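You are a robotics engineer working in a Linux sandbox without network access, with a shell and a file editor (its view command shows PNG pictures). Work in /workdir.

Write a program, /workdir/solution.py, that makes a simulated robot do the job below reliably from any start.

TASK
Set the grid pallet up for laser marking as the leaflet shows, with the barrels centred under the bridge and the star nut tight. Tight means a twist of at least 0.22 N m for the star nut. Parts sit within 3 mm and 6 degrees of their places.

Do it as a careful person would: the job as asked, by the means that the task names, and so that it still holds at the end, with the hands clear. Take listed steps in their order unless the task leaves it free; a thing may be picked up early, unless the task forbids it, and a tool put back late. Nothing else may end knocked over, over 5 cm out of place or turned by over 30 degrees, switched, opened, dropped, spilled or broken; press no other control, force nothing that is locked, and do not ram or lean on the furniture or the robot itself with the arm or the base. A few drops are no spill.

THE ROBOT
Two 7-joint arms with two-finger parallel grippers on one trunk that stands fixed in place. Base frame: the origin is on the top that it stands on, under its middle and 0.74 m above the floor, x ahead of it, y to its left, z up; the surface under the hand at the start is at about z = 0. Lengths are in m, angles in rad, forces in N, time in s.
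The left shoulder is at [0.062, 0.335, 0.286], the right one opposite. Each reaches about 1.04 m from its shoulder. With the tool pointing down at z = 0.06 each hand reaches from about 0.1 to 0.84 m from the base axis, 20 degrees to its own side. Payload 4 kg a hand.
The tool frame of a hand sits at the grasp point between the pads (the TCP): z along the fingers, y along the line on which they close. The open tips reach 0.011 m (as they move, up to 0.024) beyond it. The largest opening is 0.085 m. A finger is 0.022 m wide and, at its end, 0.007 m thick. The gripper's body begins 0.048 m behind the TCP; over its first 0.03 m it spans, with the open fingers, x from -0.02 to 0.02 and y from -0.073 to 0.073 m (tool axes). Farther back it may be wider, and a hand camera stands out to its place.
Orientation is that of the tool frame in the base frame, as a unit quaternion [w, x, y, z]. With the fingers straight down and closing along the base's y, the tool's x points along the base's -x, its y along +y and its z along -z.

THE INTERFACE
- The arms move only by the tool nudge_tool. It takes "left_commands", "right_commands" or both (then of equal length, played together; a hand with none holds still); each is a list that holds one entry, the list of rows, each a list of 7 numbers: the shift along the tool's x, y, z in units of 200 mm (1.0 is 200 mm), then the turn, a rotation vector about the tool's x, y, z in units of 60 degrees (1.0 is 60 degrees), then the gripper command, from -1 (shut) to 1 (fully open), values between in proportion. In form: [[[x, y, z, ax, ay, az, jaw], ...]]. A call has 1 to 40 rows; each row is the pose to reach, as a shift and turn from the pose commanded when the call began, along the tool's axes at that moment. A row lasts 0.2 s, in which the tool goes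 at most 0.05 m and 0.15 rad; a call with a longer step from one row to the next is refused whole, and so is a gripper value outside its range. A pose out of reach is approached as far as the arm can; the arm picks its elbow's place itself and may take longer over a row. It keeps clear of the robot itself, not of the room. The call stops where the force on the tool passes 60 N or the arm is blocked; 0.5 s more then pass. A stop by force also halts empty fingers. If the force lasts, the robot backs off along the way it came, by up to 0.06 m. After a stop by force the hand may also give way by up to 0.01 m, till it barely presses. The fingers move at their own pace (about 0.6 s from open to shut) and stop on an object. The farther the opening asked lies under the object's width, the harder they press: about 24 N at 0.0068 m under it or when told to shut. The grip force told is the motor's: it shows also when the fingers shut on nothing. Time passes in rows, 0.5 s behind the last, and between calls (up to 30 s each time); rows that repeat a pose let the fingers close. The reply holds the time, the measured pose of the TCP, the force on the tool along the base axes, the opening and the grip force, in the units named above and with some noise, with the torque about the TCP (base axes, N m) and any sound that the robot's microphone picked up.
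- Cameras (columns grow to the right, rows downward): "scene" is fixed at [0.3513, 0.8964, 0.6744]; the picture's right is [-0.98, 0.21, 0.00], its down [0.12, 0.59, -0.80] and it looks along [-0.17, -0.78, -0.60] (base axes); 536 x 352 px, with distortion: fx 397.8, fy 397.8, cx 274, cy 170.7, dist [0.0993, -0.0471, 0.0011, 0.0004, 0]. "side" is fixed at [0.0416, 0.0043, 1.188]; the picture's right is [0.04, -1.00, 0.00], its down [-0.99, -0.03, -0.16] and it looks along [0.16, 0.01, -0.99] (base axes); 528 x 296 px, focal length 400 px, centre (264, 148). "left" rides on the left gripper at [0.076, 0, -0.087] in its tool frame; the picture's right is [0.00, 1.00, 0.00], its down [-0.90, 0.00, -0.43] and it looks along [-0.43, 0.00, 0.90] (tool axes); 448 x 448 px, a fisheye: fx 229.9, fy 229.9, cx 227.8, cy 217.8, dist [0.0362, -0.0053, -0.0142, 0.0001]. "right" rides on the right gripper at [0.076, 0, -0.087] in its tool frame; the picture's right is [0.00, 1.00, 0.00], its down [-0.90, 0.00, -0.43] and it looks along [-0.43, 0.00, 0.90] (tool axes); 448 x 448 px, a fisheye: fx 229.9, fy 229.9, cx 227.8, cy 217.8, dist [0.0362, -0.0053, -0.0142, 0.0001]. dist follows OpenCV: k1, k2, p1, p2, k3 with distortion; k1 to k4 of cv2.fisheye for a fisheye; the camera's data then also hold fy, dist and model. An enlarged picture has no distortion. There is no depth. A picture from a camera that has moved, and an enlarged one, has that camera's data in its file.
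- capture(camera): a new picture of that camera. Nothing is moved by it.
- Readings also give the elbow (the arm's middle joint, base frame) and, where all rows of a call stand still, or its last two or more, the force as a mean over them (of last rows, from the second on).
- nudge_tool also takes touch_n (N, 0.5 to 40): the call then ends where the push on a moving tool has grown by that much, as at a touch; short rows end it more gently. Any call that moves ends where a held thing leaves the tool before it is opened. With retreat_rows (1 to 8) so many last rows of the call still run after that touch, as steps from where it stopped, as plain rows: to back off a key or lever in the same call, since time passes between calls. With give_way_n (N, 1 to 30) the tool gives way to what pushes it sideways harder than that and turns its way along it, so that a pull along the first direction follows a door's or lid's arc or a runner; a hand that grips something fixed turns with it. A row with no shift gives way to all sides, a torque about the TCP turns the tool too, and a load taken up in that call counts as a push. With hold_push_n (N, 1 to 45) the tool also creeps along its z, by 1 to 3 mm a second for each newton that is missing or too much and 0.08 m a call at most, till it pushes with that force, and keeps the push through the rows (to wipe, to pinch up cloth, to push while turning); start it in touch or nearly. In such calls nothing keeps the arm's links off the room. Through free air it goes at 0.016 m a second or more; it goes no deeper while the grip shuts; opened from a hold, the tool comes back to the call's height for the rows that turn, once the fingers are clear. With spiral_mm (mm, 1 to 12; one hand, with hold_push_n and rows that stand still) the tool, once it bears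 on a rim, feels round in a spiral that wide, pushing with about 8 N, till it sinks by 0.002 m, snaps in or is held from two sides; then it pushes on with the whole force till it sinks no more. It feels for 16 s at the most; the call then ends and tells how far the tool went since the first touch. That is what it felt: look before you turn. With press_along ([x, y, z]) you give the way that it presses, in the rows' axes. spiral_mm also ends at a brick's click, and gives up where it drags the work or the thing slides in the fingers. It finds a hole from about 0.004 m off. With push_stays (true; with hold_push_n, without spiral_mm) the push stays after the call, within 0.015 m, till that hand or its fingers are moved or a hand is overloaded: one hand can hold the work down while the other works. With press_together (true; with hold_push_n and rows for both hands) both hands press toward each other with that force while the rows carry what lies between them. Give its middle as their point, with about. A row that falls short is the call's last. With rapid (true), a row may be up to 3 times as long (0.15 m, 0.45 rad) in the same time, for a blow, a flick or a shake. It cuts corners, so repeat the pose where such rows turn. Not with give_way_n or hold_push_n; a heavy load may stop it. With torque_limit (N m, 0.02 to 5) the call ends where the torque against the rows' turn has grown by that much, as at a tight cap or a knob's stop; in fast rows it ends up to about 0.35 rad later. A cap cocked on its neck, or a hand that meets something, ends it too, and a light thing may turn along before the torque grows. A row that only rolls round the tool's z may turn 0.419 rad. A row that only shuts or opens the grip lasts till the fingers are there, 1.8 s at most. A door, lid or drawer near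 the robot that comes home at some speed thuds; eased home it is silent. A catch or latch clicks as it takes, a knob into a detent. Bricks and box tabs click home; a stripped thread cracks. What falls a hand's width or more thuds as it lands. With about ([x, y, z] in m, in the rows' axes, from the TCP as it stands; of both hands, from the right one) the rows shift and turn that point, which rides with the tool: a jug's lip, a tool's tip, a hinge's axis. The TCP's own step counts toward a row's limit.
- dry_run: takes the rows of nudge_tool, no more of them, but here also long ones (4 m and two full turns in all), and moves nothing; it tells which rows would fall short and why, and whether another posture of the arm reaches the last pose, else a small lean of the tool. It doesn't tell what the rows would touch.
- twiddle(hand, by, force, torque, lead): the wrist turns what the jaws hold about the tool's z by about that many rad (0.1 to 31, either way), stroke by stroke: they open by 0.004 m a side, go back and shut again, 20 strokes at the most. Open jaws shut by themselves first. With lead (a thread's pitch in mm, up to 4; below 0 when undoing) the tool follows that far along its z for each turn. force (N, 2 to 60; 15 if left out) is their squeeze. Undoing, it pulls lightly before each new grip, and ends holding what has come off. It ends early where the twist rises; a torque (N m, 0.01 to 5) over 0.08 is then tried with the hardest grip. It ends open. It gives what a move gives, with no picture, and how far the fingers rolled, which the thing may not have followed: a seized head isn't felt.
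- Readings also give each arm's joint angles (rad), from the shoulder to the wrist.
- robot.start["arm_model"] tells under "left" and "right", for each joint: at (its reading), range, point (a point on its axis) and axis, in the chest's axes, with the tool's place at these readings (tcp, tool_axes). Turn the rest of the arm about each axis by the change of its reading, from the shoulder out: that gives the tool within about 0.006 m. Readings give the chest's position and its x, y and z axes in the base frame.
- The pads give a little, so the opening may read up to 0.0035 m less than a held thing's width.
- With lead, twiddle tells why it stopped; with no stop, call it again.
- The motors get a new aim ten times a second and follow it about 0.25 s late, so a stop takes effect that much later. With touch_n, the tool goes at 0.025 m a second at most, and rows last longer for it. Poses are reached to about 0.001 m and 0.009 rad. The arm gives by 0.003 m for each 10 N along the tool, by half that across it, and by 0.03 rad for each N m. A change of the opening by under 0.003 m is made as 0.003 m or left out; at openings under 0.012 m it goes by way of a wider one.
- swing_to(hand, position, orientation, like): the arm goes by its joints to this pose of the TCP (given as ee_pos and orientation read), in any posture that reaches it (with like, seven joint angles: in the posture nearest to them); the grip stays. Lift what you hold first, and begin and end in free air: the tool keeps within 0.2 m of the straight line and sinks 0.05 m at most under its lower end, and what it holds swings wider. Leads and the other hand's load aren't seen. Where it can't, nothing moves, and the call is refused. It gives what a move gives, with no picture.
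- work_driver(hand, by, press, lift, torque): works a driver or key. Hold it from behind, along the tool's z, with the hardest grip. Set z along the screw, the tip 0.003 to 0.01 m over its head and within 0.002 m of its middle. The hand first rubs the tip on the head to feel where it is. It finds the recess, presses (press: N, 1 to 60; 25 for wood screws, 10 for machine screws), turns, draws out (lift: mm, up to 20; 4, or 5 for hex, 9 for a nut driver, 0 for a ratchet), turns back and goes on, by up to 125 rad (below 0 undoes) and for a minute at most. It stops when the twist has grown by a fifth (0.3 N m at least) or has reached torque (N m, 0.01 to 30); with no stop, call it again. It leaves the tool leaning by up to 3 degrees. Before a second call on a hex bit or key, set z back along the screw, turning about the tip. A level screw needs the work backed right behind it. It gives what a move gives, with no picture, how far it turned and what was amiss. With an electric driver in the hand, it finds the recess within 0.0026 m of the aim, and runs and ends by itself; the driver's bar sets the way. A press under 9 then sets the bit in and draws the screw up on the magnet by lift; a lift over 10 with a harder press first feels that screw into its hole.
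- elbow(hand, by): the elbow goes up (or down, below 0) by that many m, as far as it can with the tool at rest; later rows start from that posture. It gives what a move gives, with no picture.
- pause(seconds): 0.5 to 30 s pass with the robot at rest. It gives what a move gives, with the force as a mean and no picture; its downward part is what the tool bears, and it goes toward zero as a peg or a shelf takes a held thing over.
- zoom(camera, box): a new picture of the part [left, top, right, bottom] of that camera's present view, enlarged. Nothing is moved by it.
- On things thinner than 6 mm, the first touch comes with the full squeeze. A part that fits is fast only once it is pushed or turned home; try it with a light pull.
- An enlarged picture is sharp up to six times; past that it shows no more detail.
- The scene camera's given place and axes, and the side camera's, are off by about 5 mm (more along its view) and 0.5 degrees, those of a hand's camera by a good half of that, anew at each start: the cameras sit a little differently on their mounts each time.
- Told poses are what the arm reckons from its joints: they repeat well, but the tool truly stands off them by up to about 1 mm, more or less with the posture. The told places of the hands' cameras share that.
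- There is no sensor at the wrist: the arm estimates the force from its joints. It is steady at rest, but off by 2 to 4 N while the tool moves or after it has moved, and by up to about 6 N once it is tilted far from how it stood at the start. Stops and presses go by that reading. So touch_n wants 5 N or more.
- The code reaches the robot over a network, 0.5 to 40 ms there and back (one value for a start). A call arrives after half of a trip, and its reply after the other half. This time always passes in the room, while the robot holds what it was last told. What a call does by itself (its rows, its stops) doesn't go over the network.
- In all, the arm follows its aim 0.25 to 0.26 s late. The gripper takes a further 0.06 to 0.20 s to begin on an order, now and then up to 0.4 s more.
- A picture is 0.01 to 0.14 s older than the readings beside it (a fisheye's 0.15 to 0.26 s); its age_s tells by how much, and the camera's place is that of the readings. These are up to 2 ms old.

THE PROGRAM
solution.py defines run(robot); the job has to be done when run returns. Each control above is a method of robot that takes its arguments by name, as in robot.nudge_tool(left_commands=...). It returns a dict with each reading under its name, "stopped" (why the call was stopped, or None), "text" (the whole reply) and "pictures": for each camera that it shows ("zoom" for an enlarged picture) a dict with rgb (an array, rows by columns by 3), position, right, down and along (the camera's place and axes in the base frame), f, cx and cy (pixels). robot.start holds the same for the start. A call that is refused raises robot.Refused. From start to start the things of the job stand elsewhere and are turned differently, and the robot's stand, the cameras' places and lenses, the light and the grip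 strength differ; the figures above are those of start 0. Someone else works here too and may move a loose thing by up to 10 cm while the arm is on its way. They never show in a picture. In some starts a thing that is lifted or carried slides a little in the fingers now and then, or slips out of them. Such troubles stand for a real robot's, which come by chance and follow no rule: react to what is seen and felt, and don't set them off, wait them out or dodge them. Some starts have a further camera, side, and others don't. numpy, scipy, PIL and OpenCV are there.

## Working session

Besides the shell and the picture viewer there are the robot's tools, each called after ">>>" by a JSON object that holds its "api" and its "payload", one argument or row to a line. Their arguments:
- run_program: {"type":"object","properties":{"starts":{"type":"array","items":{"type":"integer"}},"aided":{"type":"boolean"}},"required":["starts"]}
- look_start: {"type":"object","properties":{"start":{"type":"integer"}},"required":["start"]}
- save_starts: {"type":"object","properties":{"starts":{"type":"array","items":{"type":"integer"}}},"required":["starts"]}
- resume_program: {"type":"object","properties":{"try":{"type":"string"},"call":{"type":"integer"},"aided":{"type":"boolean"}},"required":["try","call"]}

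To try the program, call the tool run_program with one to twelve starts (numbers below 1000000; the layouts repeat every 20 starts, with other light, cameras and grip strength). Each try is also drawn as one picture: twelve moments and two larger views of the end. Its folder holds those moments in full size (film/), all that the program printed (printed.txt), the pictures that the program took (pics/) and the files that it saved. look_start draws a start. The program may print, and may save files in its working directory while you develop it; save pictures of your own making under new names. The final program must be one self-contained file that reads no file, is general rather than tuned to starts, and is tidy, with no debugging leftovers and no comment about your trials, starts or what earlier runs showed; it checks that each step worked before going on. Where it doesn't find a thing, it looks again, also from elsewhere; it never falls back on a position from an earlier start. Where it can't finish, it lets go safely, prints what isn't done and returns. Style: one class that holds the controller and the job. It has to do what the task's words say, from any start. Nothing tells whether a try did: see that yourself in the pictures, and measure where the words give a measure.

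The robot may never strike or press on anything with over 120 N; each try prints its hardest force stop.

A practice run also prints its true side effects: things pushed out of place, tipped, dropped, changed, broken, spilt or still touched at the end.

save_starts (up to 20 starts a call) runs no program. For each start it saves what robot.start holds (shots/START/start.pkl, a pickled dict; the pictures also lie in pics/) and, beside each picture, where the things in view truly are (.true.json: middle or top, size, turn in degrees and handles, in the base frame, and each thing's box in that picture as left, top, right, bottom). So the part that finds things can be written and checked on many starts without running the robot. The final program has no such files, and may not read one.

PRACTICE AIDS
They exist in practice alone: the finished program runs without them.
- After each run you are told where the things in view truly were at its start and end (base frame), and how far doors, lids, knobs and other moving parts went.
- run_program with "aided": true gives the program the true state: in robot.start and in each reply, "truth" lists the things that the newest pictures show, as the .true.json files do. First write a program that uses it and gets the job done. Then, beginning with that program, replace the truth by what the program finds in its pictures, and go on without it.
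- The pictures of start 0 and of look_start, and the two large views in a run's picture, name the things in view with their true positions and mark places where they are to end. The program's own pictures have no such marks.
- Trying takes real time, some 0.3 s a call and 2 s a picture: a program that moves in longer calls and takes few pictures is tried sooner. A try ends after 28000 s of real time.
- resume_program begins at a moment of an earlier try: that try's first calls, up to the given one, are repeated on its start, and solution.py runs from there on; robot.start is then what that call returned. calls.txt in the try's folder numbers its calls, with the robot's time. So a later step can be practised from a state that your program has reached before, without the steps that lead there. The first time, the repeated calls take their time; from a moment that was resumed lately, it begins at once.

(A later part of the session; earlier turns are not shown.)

```bash
cd /workdir && ls && cat build.sh lg.sh && wc -l src/* dbg.py
```

```text
build.sh
cal.py
cals.pkl
dbg.py
dev1.py
fv.py
kin.py
lg.sh
lib0.py
m.png
m1.png
m_scene.png
m_side.png
mont.py
ortho.py
pics
rf.py
runs
shots
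solution.py
src
start0
t0.py
t1.py
vt.py
vt1.py
vt2.py
vt3.py
vt4.py
vt5.py
vt6.py
vt7.py
vt8.py
#!/bin/bash
cd /workdir; cat src/a_head.py src/b_parts.py src/c_vision.py src/d_job.py > solution.py
[ "$1" = final ] || cat dbg.py $1 >> solution.py
python3 -c "import ast;ast.parse(open('solution.py').read())"; wc -l solution.py
#!/bin/bash
# lg.sh run from to
f=$(ls /workdir/runs/$1/log.txt); awk -v a=${2:-0} -v b=${3:-99999} '$1+0>=a && $1+0<=b' $f | grep -v -E "settle|jaws|lower left" | sed -E "s/ +/ /g; s/\[ /[/g; s/\{'touch_n': ([0-9]+)\}/t\1/; s/ \((left|right) hand\)//; s/ t [0-9.]+$//" | cut -c1-${4:-210}
  123 src/a_head.py
   93 src/b_parts.py
  240 src/c_vision.py
  598 src/d_job.py
   53 dbg.py
 1107 total
```

```bash
cd /workdir && cat src/a_head.py src/b_parts.py
```

```text
"""Set the grid pallet up for laser marking, in the order of the leaflet.

Four pins go into the ringed holes, the vee block onto the red pins and the nest onto the blue
ones, the tag into the nest, the barrels into the vees, the bridge onto the stud, and the star nut
is screwed down on it.

The hand cameras are calibrated on the pallet's hole grid. Each part is found by its shape, measured
again in the fingers just above its place, set down by touch and looked at afterwards.
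Lengths are in m and angles in rad; a pose is a 4 x 4 matrix.
"""
import itertools
from types import SimpleNamespace

import cv2
import numpy as np
from scipy import ndimage
from scipy.optimize import least_squares
from scipy.spatial.transform import Rotation

MM = 0.001
HANDS = ("left", "right")
SIDE = {"left": 1, "right": -1}
OTHER = {"left": "right", "right": "left"}


# ------------------------------------------------------------------------------------ geometry

def shift(x=0.0, y=0.0, z=0.0):
    pose = np.eye(4)
    pose[:3, 3] = x, y, z
    return pose


def turn(axis, angle):
    i, j = {"x": (1, 2), "y": (2, 0), "z": (0, 1)}[axis]
    pose = np.eye(4)
    pose[i, i] = pose[j, j] = np.cos(angle)
    pose[j, i], pose[i, j] = np.sin(angle), -np.sin(angle)
    return pose


def twist(step):
    """Pose of a shift and a rotation vector; several steps give several poses."""
    step = np.asarray(step, float)
    pose = np.broadcast_to(np.eye(4), step.shape[:-1] + (4, 4)).copy()
    pose[..., :3, :3] = Rotation.from_rotvec(step[..., 3:]).as_matrix()
    pose[..., :3, 3] = step[..., :3]
    return pose


def step_between(start, end):
    """Shift and rotation vector from one pose to another, in the axes of the first."""
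    pose = np.linalg.inv(start) @ end
    return np.r_[pose[:3, 3], Rotation.from_matrix(pose[:3, :3]).as_rotvec()]


def apply(pose, points):
    return np.asarray(points, float) @ pose[:3, :3].T + pose[:3, 3]


def heading(pose):
    return np.arctan2(pose[1, 0], pose[0, 0])


def apart(a, b):
    """Distance of two poses as seen from above."""
    return np.hypot(*(a[:2, 3] - b[:2, 3]))


def hand_pose(point, yaw, lean=0.0):
    """Fingers down at a point, the camera on the side `yaw`; `lean` lowers the camera's side."""
    return shift(*point) @ turn("z", yaw) @ turn("y", lean) @ turn("x", np.pi)


def tip_reach(width):
    """How far the finger tips stand beyond the TCP at this opening."""
    return 0.024 - 0.057 + np.sqrt(0.057 ** 2 - (width / 2 - 0.0058) ** 2)


def packed(boxes):
    """Boxes, each a pose, half sizes and a rounding added to these, as three arrays."""
    return tuple(np.array(column) for column in zip(*boxes))


def box_distance(points, boxes):
    """Distance of each point to each of the packed boxes; below 0 inside."""
    poses, halves, roundings = boxes
    beyond = np.abs((points - poses[:, None, :3, 3]) @ poses[:, :3, :3]) - halves[:, None]
    outside = np.sqrt((np.maximum(beyond, 0) ** 2).sum(axis=2))
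    return (outside + np.minimum(beyond.max(axis=2), 0)).T - roundings


def rod(start, end, radius):
    """A capsule as a box for box_distance."""
    start, end = np.array(start, float), np.array(end, float)
    pose = shift(*(start + end) / 2)
    pose[:3, :3] = Rotation.align_vectors([end - start], [[0, 0, 1]])[0].as_matrix()
    return pose, (0, 0, np.linalg.norm(end - start) / 2), radius


def finger_boxes(tool, width):
    """The fingers and the gripper's body as boxes that block its camera's view."""
    tip, half = tip_reach(width), width / 2
    boxes = [(tool @ shift(z=-0.075), (0.02, 0.073, 0.027), 0.0)]
    for side in (1, -1):
        boxes += [(tool @ shift(0, side * (half + 0.007), tip - 0.04), (0.011, 0.0065, 0.04), 0.0),
                  (tool @ shift(0, side * (half + 0.025), tip - 0.06), (0.018, 0.02, 0.02), 0.0)]
    return boxes


def hand_balls(width):
    """Balls (x, y, z, radius) in the tool frame that fill the gripper, its camera and the wrist."""
    tip, half = tip_reach(width), width / 2
    finger = [(x, half + 0.003, tip - 0.003, 0.003) for x in (-0.008, 0, 0.008)]
    finger += [(x, half + 0.0065, tip - z, 0.0065)
               for x in (-0.005, 0.005) for z in (0.013, 0.023, 0.033)]
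    finger += [(x, half + 0.016, tip - 0.052, 0.012) for x in (-0.005, 0.005)]
    finger += [(0, 0.034 + half / 2, -0.047, 0.018), (0, 0.052, -0.067, 0.021),
               (0.06, 0.03, -0.153, 0.025)]
    middle = [(0, 0, -0.072, 0.024), (-0.045, 0, -0.1, 0.022), (0.08, 0, -0.1, 0.021)]
    middle += [(0, 0, -z, 0.042) for z in (0.12, 0.16, 0.2, 0.25)]
    return np.vstack([finger, np.array(finger) * (1, -1, 1, 1), middle])


# --------------------------------------------------------------------------------------- parts

def brick(x0, x1, y, z0, z1):
    """Corners of a box, given in mm, that reaches y to either side."""
    return np.array(list(itertools.product((x0, x1), (-y, y), (z0, z1)))) * MM


def circle(radius, z, x=0.0, y=0.0):
    """Points of a level circle, given in mm."""
    angle = np.linspace(0, 2 * np.pi, 24, endpoint=False)
    return np.c_[x + radius * np.cos(angle), y + radius * np.sin(angle), np.full(24, z)] * MM


def lathed(*rings, x=0.0, y=0.0):
    """An upright round body from its rings (radius, z), given in mm."""
    return np.vstack([circle(radius, z, x, y) for radius, z in rings])


def both_ends(*solids):
    return [solid * (sign, 1, 1) for solid in solids for sign in (1, -1)]


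def shape(name, solids, rims, colour, **more):
    """A thing as convex solids and as rims: circles that run anticlockwise when they are in view.

    colour is the map of colour_maps that shows it, rests are the ways in which it can lie, and
    period is the turn after which it looks the same. The pads hold it across `width`, with their
    tips at one of the `floors` above its underside, at one of the `offsets` along it.
    """
    corners = np.vstack(solids)
    low, high = corners.min(axis=0), corners.max(axis=0)
    usual = dict(rests=[np.eye(4)], period=np.pi, rounding=0.0, offsets=[0.0],
                 coloured=colour in ("red", "blue", "yellow"))
    return SimpleNamespace(name=name, solids=solids, rims=rims, colour=colour, corners=corners,
                           middle=(low + high) / 2, half=(high - low) / 2, **{**usual, **more})


def boxes_of(kind, pose):
    """A thing as boxes for box_distance."""
    solids = [kind.corners] if kind.rounding else kind.solids
    return [(pose @ shift(*(solid.min(axis=0) + solid.max(axis=0)) / 2),
             np.ptp(solid, axis=0) / 2 - kind.rounding, kind.rounding) for solid in solids]


def either_way(*offsets):
    return [0.0] + [sign * offset for offset in offsets for sign in (1, -1)]


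GRID = np.array(list(itertools.product(np.arange(-60, 61, 40), np.arange(-100, 101, 40))))
TOP = 0.02                      # height of the pallet's face
STUD_TOP = 0.085
HOLES = np.c_[GRID * MM, np.full(len(GRID), TOP)]
LYING = turn("y", np.pi / 2)

PALLET = shape("pallet", [brick(-92, 92, 130, 0, 20), brick(-12, 12, 152, 0, 9)],
               [circle(6.2, 20, *at) for at in GRID], "steel")
LEAFLET = shape("leaflet", [brick(0, 40, 210, 0, 1)], [], "sheet")
RACK = shape("pin rack", [brick(-85, 85, 15, 0, 13)], [], "grey")
TRAY = shape("tray", [brick(-108, 108, 30, 0, 5)], [], "sheet")
PIN = shape("locating pin", [lathed((4.65, 0), (6, 1.4), (6, 28.6), (4.65, 30))],
            [circle(4.65, 30), circle(6, 28.6), circle(4.65, 0)[::-1], circle(6, 1.4)[::-1]],
            "steel", width=0.012, floors=[0.018], rounding=0.004, period=np.pi / 8,
            rests=[np.eye(4), shift(-0.015, 0, 0.006) @ LYING])
VEE = shape("vee block",
            [brick(-74, 74, 20, 0, 20)] + both_ends(
                np.vstack([brick(19, 30, 20, 19, 20), brick(19, 22, 20, 27, 28)]),
                np.vstack([brick(30, 41, 20, 19, 20), brick(38, 41, 20, 27, 28)])),
            [circle(6.5, 20, -60), circle(5, 20), circle(6.5, 20, 60)], "red", width=0.04,
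            floors=[0.005, 0.013], offsets=either_way(0.015, 0.03))
NEST = shape("plate nest",
             [brick(-50, 50, 19, 0, 20)] + both_ends(
                 brick(49.5, 59.5, 29.5, 0, 22), brick(56, 59.5, 29.5, 0, 26.4),
                 brick(50, 56, 1.5, 0, 26.4) + (0, 0.028, 0),
                 brick(50, 56, 1.5, 0, 26.4) - (0, 0.028, 0)),
             [circle(6.5, 20, -40), circle(6.5, 20, 40)], "blue", width=0.038,
             floors=[0.005, 0.013], offsets=either_way(0.02))
TAG = shape("blank tag", [brick(-55, 55, 25, 0, 3)], [], "yellow", width=0.05, floors=[-0.005],
            rests=[shift(z=0.014), np.eye(4)])
BARREL = shape("sensor barrel", [apply(LYING, lathed((8, -35), (9, -34), (9, 34), (8, 35)))],
               [apply(LYING, circle(8, 35)), apply(LYING, circle(8, -35)[::-1])],
               "steel", width=0.018, floors=[0.005], offsets=either_way(0.01, 0.018),
               rounding=0.007, rests=[shift(z=0.018), shift(z=0.009)])
BRIDGE = shape("clamp bridge", [brick(-47, 47, 10, 9, 19)] + both_ends(brick(40, 47, 10, 0, 10)),
               [circle(4.8, 19), brick(-47, 47, 10, 19, 19)[[0, 4, 6, 2]]], "dark", width=0.02,
               floors=[0.007, 0.013], offsets=either_way(0.015, 0.03))
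NUT = shape("star nut",
            [lathed((9, 0), (9, 11)), lathed((12.5, 10), (12.5, 24), (11.3, 25))] + [
                lathed((4.6, 10), (6, 11.4), (6, 22.6), (4.6, 24),
                       x=13 * np.cos(at), y=13 * np.sin(at))
                for at in np.arange(6) * np.pi / 3],
            [], "yellow", width=0.0345, floors=[0.009], rounding=0.01, period=np.pi / 3)
KIT = [(VEE, 1), (NEST, 1), (TAG, 1), (NUT, 1), (BARREL, 2), (BRIDGE, 1), (PIN, 4)]
```

```bash
cd /workdir && cat src/c_vision.py dbg.py
```

```text
# -------------------------------------------------------------------------------------- vision

def project(picture, points):
    """Pixels of points of the base frame."""
    x, y, z = np.moveaxis((points - picture.pose[:3, 3]) @ picture.pose[:3, :3], -1, 0)
    if picture.fisheye is None:
        scale = picture.f / np.maximum(z, 1e-3)
    else:
        aside = np.hypot(x, y) + 1e-9
        angle = np.minimum(np.arctan2(aside, z), 1.2)
        scale = picture.f * angle * np.polyval([*picture.fisheye[::-1], 1], angle ** 2) / aside
    return np.stack([picture.cx + scale * x, picture.cy + scale * y], axis=-1)


def in_view(picture, points, margin=0.0):
    """Which points lie in the picture and not behind one of the boxes that block its view."""
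    pixels = project(picture, points)
    size = np.array(picture.rgb.shape[1::-1])
    seen = ((pixels > 3) & (pixels < size - 4)).all(axis=-1)
    if picture.fisheye is not None:
        seen &= np.linalg.norm(pixels - (picture.cx, picture.cy), axis=-1) < 0.52 * size[0]
    for pose, half, rounding in picture.blinds:
        eye = (picture.pose[:3, 3] - pose[:3, 3]) @ pose[:3, :3]
        rays = (points - picture.pose[:3, 3]) @ pose[:3, :3] + 1e-9
        half = np.add(half, rounding + margin)
        a, b = (-half - eye) / rays, (half - eye) / rays
        enter, leave = np.minimum(a, b).max(axis=-1), np.maximum(a, b).min(axis=-1)
        seen &= (enter > leave) | (enter > 1) | (leave < 0)
    return seen


def colour_at(picture, points, image=None):
    """What the picture, or an image of its size, shows at points of the base frame."""
    pixels = np.atleast_2d(project(picture, points)).astype(np.float32)
    maps = pixels if pixels.ndim == 3 else pixels[None]
    values = cv2.remap(picture.rgb if image is None else image, maps[..., 0], maps[..., 1],
                       cv2.INTER_LINEAR, borderMode=cv2.BORDER_REPLICATE)
    return values if pixels.ndim == 3 else values[0]


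def colour_maps(rgb):
    """How much each pixel looks like the mat, a painted part, bare steel or black plastic."""
    def ramp(value, low, high):
        return np.clip((value - low) / (high - low), 0, 1)

    r, g, b = np.moveaxis(cv2.GaussianBlur(rgb, (0, 0), 0.6), -1, 0)
    total = r + g + b + 20
    maps = {"red": ramp((r - 2 * g + b) / total, 0.1, 0.4) * ramp((r - b) / total, 0.0, 0.15),
            "blue": ramp((b - np.maximum(r, g)) / total, 0.05, 0.22),
            "yellow": ramp((np.minimum(r, 1.3 * g) - b) / total, 0.08, 0.22)}
    maps["yellow"] *= 1 - ramp((r - 2 * g + b) / total, 0.15, 0.3)
    maps["mat"] = ramp((g - r) / (g + r + 12), 0.07, 0.2) * (1 - maps["blue"])
    maps["grey"] = np.clip(1 - sum(maps.values()), 0, 1)
    on_mat = g[maps["mat"] > 0.9]
    light = ramp(total / 3 / (np.median(on_mat) if on_mat.size > 500 else 110), 0.7, 0.95)
    maps["steel"], maps["dark"] = maps["grey"] * light, maps["grey"] * (1 - light)
    maps["sheet"] = 1 - maps["mat"]
    return maps


def stencils(kind, pose, cell):
    """Weights over a thing's footprint and over a band around it, for cv2.filter2D."""
    size = int((np.linalg.norm(apply(pose, kind.corners)[:, :2], axis=1).max() + 0.016) / cell)
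    body = np.zeros((2 * size + 1,) * 2, np.uint8)
    for solid in kind.solids:
        hull = cv2.convexHull(np.float32(apply(pose, solid)[:, :2] / cell + size))
        cv2.fillConvexPoly(body, np.int32(hull * 16), 1, shift=4)
    inside = ndimage.distance_transform_edt(body) * cell > 0.002
    outside = ndimage.distance_transform_edt(1 - body) * cell
    band = np.float32((outside > 0.003) & (outside < 0.012))
    if kind is PALLET:          # its holes count as much as its outline
        holes = np.int32(np.round(apply(pose, HOLES)[:, :2] / cell + size))
        band[holes[:, 1], holes[:, 0]] = band.sum() / len(holes)
    if kind is LEAFLET:         # only its front edge and its two corners stand on the mat
        y, x = (np.indices(body.shape) - size) * cell
        depth = x * pose[0, 0] + y * pose[1, 0]
        band *= np.where(depth > 0, 8.0, 1.0) * (depth < 0.02)
    return np.float32(inside / inside.sum()), np.float32(band / band.sum())


def search(pictures, kinds, centre, reach, cell=0.002):
    """Likely places of these kinds within `reach` (x, y) of a centre, as (score, kind, pose).

    The pictures are merged into views from straight above, at the height of each kind's top.
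    """
    x, y = (middle + np.arange(-half, half, cell) for middle, half in zip(centre, reach))
    points = np.stack(np.broadcast_arrays(x, y[:, None], TOP), axis=-1)
    weights = []
    for picture in pictures:
        coarse = points[1::3, 1::3]
        distance = np.linalg.norm(coarse - picture.pose[:3, 3], axis=-1)
        weight = in_view(picture, coarse, 0.004) * (picture.pose[2, 3] / distance) ** 3 / distance
        weights.append(cv2.resize(np.float32(weight), (len(x), len(y))) ** 2)

    def from_above(colour, height, unseen):
        level = np.dstack([points[..., :2], np.full(points.shape[:2], height)])
        return (sum(weight * colour_at(picture, level, picture.maps[colour])
                    for picture, weight in zip(pictures, weights) if weight.any())
                + 0.01 * unseen) / (sum(weights) + 0.01)

    found = []
    for kind, rest in [(kind, rest) for kind in kinds for rest in kind.rests]:
        corners = apply(rest, kind.corners)
        upright_pin = kind is PIN and rest[2, 2] > 0.9
        height = max(corners[:, 2].max() - (0.001 if upright_pin else 0.004), 0.0)
        alike = from_above(kind.colour, height, 0.3)
        unlike = 1 - from_above("grey" if kind is PIN else kind.colour, height, 0.7)
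        period = np.pi if kind is PIN else kind.period
        count = 1 if upright_pin else max(int(period * np.abs(corners[:, :2]).max() / 0.008), 6)
        yaws = (np.arange(count) / count - 0.5) * period
        best, best_yaw = np.full(alike.shape, -1.0), np.zeros(alike.shape)
        for yaw in np.arange(-0.4, 0.41, 0.02) if kind is LEAFLET else yaws:
            inside, band = stencils(kind, turn("z", yaw) @ rest, cell)
            score = (cv2.filter2D(alike, -1, inside, borderType=cv2.BORDER_CONSTANT) - 1
                     + cv2.filter2D(unlike, -1, band, borderType=cv2.BORDER_CONSTANT))
            best_yaw[score > best] = yaw
            best = np.maximum(best, score)
        best = cv2.GaussianBlur(best, (0, 0), 0.7)
        peaks = (best == ndimage.maximum_filter(best, int(0.02 / cell))) & (best > 0.25)
        found += [(best[row, column], kind,
                   shift(x[column], y[row]) @ turn("z", best_yaw[row, column]) @ rest)
                  for row, column in np.argwhere(peaks)]
    return sorted(found, key=lambda place: -place[0])


def outline(picture, kind, pose):
    """Points on the edges of a thing that the picture shows, and their outward pixel normals."""
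    def normals_of(pixels):
        along = np.roll(pixels, -1, axis=0) - pixels
        length = np.linalg.norm(along, axis=1) + 1e-9
        return np.c_[along[:, 1], -along[:, 0]] / length[:, None], length

    hulls = []
    for solid in [] if kind is PALLET else kind.solids:
        pixels = project(picture, apply(pose, solid))
        hulls.append(solid[cv2.convexHull(np.float32(pixels), returnPoints=False).ravel()])
    points, normals = [np.zeros((0, 3))], [np.zeros((0, 2))]
    for index, loop in enumerate(hulls + kind.rims):
        pixels = project(picture, apply(pose, loop))
        if index >= len(hulls) and cv2.contourArea(np.float32(pixels), oriented=True) > 0:
            continue
        normal, length = normals_of(pixels)
        ends = np.r_[0, np.cumsum(length)]
        count = int(np.clip(ends[-1] / 5, 12, 200))
        place = np.interp((np.arange(count) + 0.5) / count * ends[-1], ends, np.arange(len(ends)))
        edge = place.astype(int)
        point = loop[edge] + (np.roll(loop, -1, axis=0) - loop)[edge] * (place - edge)[:, None]
        beside = project(picture, apply(pose, point)) + 1.5 * normal[edge]
        keep = in_view(picture, apply(pose, point))
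        for other in hulls if index < len(hulls) else []:
            if other is not loop:
                corners = project(picture, apply(pose, other))
                keep &= np.einsum("pci,ci->pc", beside[:, None] - corners,
                                  normals_of(corners)[0]).max(axis=1) > 0
        points.append(point[keep])
        normals.append(normal[edge][keep])
    return np.vstack(points), np.vstack(normals)


def edge_finder(picture, kind, blur):
    """A function that tells how strong the kind's edge is at pixels, across given normals."""
    if kind.coloured:
        image = 2.5 * picture.maps[kind.colour][..., None]
    else:
        image = np.log(picture.rgb + 15)
        image = image + 1.5 * (image - image.mean(axis=2, keepdims=True))
    slopes = [blur / 1.2 * ndimage.gaussian_filter(image, (blur, blur, 0), order=order)
              for order in ((0, 1, 0), (1, 0, 0))]

    def strength(pixels, normals):
        maps = np.float32(pixels)
        across = sum(cv2.remap(slope, maps[..., 0], maps[..., 1], cv2.INTER_LINEAR)
                     .reshape(*pixels.shape[:2], -1) * normals[..., axis, None]
                     for axis, slope in enumerate(slopes))
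        return np.maximum(-across[..., 0], 0) if kind.coloured else np.linalg.norm(across, axis=-1)

    return strength


def fit(picture, kind, guess, frame, span, trust):
    """Pose of a thing from its edges, and the share of them that was found.

    The search covers `span` around the guess and `trust` is how far the thing may be expected to
    stand off it, both as shifts and turns in the axes of `frame`.
    """
    strength = edge_finder(picture, kind, 1.2)
    to_frame = np.linalg.inv(frame) @ guess
    points, normals = outline(picture, kind, guess)
    if len(points) < 12:
        return guess, 0.0

    def pixels_at(steps, points):
        poses = frame @ twist(steps) @ to_frame
        return project(picture, points @ np.swapaxes(poses[:, :3, :3], 1, 2) + poses[:, None, :3, 3])

    def pull(step, points, normals):
        """How many pixels each point moves across its edge for a change of the step."""
        pixels = pixels_at(step + np.vstack([np.zeros(6), 1e-4 * np.eye(6)]), points)
        return pixels[0], np.einsum("kpi,pi->pk", pixels[1:] - pixels[0], normals) / 1e-4

    def settle(step):
        for window in (max(stride, 6), 5, 4, 3, 2.5, 2.5):
            points, normals = outline(picture, kind, frame @ twist(step) @ to_frame)
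            if len(points) < 12:
                return 0.0, step
            pixels, slope = pull(step, points, normals)
            offsets = np.arange(-window, window + 0.01, 0.25)
            profile = strength(pixels[:, None] + offsets[:, None] * normals[:, None],
                               normals[:, None])
            peak = (profile * np.exp(-0.5 * (offsets / (1.5 * window)) ** 2)).argmax(axis=1)
            height, miss = profile[np.arange(len(peak)), peak], offsets[peak]
            weight = height ** 2 / (height ** 2 + 0.1 ** 2) * (np.abs(miss) < window)
            change = np.zeros(6)
            for _ in range(4):
                heed = weight / (1 + ((miss - slope @ change) / (0.35 * window)) ** 2) / 4
                change = np.linalg.solve(slope.T * heed @ slope + np.diag(1 / trust ** 2),
                                         slope.T * heed @ miss - step / trust ** 2)
            step = step + change
        return np.mean(weight * np.exp(-0.5 * ((miss - slope @ change) / 1.5) ** 2)), step

    trust, few = np.array(trust, float), slice(None, None, len(points) // 120 + 1)
    points, normals = points[few], normals[few]
    pace = np.percentile(np.abs(pull(np.zeros(6), points, normals)[1]), 85, axis=0)
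    for stride in np.arange(3.5, 20):       # pixels from one tried pose to the next
        counts = np.round(np.array(span) * pace / stride).astype(int)
        if np.prod(2 * counts + 1) < 12000:
            break
    steps = np.array(list(itertools.product(
        *[np.linspace(-s, s, 2 * n + 1) if n else [0.0] for s, n in zip(span, counts)])))
    seen = edge_finder(picture, kind, stride / 2.5)(pixels_at(steps, points), normals[None])
    scores = (seen / (seen + 0.1)).mean(axis=1)
    results = []
    while len(results) < 4 and scores.max() > 0:
        step = steps[scores.argmax()]
        results.append(settle(step))
        scores[(np.abs(steps - step) * pace).max(axis=1) < 2.5 * stride] = 0
    share, step = max(results, key=lambda result: result[0], default=(0.0, np.zeros(6)))
    return frame @ twist(step) @ to_frame, share


# ===== dev only
import pickle as _pk, time as _tm, sys as _sys
np.set_printoptions(precision=1,suppress=True,linewidth=200)
_J=[None]; _FITS=[]; _TRUTH={}
_F=open('log.txt','w')
def _log(*a): print('%6.1f'%_J[0].readings['clock'],*a,file=_F,flush=True)
def _yaw(P): return np.degrees(heading(P))
def _desc(k,P): return '%s yaw %.1f tilt %.1f'%(apply(P,k.middle)*1e3,_yaw(P),np.degrees(np.arccos(np.clip(P[2,2],-1,1))))
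def _true(k,P,tr):
    tr=[t for t in tr or [] if t['name']==k.name]
    if not tr: return ''
    t=min(tr,key=lambda t:np.linalg.norm(apply(P,k.middle)-t['centre']))
    return '| true %s yaw %s tilt %s'%(np.array(t['centre'])*1e3,t['yaw'],t['tilt'])
_fit0=fit
def fit(picture,kind,guess,frame,span,trust):
    t=_tm.process_time(); P,sh=_fit0(picture,kind,guess,frame,span,trust)
    st=step_between(frame,P@np.linalg.inv(guess)@frame)*1e3
    _log('   fit#%d'%len(_FITS),kind.name[-6:],'share %.2f'%sh,'step',st,'' if kind is PALLET else _desc(kind,P)+_true(kind,P,_TRUTH.get('t')))
    _FITS.append(dict(data=picture.data,pose=picture.pose,gain=_J[0].gain[picture.hand],blinds=picture.blinds,kind=kind.name,guess=guess,frame=frame,span=span,trust=trust,P=P,share=sh,truth=_TRUTH.get('t'),hand=picture.hand,clock=_J[0].readings['clock']))
    return P,sh
class _R:
    def __init__(s,r): s.r=r; s.start=r.start; s.Refused=r.Refused
    def __getattr__(s,n):
        def f(**kw):
            r=getattr(s.r,n)(**kw)
            if r.get('truth') and n in('zoom','capture'): _TRUTH['t']=r['truth']['things'] if isinstance(r['truth'],dict) else r['truth']
            o={k:v for k,v in kw.items() if 'commands' not in k and k not in('position','orientation','like')}
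            if n=='twiddle' or 'spiral_mm' in kw: h=kw.get('hand') or ('left' if 'left_commands' in kw else 'right'); _log('  ',n,np.array(r[h+'_ee_pos'])*1e3,'F',r[h+'_wrist_force'],'w %.1f'%(r[h+'_width']*1e3),{k:v for k,v in r.items() if not k.startswith(('left_','right_','chest','truth','text','pictures'))},[l for l in r['text'].split('\n') if not l.startswith(('left_','right_','chest','clock'))])
            elif n=='nudge_tool' and (r['stopped'] or 'touch_n' in kw or 'sound' in r['text'].lower()):
                h='left' if 'left_commands' in kw else 'right'
                _log('   nudge',o,'->',(r['stopped'] or '').replace('stopped in ','').replace('the force on the tool changed by as much as was asked','TOUCH').split(';')[0],np.array(r[h+'_ee_pos'])*1e3,'F',r[h+'_wrist_force'],'w %.1f'%(r[h+'_width']*1e3),[l for l in r['text'].split('\n') if 'sound' in l.lower()] or '')
            return r
        return f
def _wrap(name,after):
    f0=getattr(PalletJob,name)
    def f(s,*a,**k):
        t=_tm.process_time(); r=f0(s,*a,**k); after(s,a,k,r,_tm.process_time()-t); return r
    setattr(PalletJob,name,f)
_wrap('plan',lambda s,a,k,r,t:_log('  plan',a[0].kind.name,'cost %.1f'%r.cost,*( (r.hand,'lean %.2f'%lean_of(r.pick),'open %d'%(r.opening*1e3),'grip',r.grip[:3,3]*1e3,'q7 %.1f'%s.posture(r.hand,r.pick)[5],'%.1f'%s.posture(r.hand,r.goal@r.grip)[5]) if r.cost<np.inf else ()),'t %.1f'%t))
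_wrap('find_parts',lambda s,a,k,r,t:_log('parts',' '.join('%s%s%s'%(x.kind.name.split()[-1][:2],np.int32(apply(x.pose,x.kind.middle)*1e3),'' if x.pose[2,2]>.9 else 'L') for x in s.things if not x.placed)))
_wrap('travel',lambda s,a,k,r,t:(r and np.linalg.norm(s.elbow(a[0],a[1])-s.readings[a[0]+'_elbow'])<0.2) or _log('  TRAVEL',a[0],r,step_between(s.tool(a[0]),a[1])*1e3,'elbow off %.2f'%np.linalg.norm(s.elbow(a[0],a[1])-s.readings[a[0]+'_elbow'])))
_wrap('settle',lambda s,a,k,r,t:_log('   settle',step_between(s.tool(a[0]),a[1])*1e3))
_wrap('lower',lambda s,a,k,r,t:_log('   lower left %.1f'%(r*1e3)))
_wrap('set_jaws',lambda s,a,k,r,t:_log('   jaws %.1f -> %.1f'%(a[1]*1e3,s.readings[a[0]+'_width']*1e3),'N',s.readings[a[0]+'_finger_force']))
_wrap('put',lambda s,a,k,r,t:_log('PUT',a[0].name,'cpu %.0f'%t))
_wrap('lose',lambda s,a,k,r,t:_log('LOST',a[1].kind.name))
def run(robot):
    j=PalletJob(_R(robot)); _J[0]=j
    try: j.run()
    except Exception:
        import traceback; traceback.print_exc(file=_sys.stdout)
    _pk.dump(_FITS,open('fits.pkl','wb'))
```

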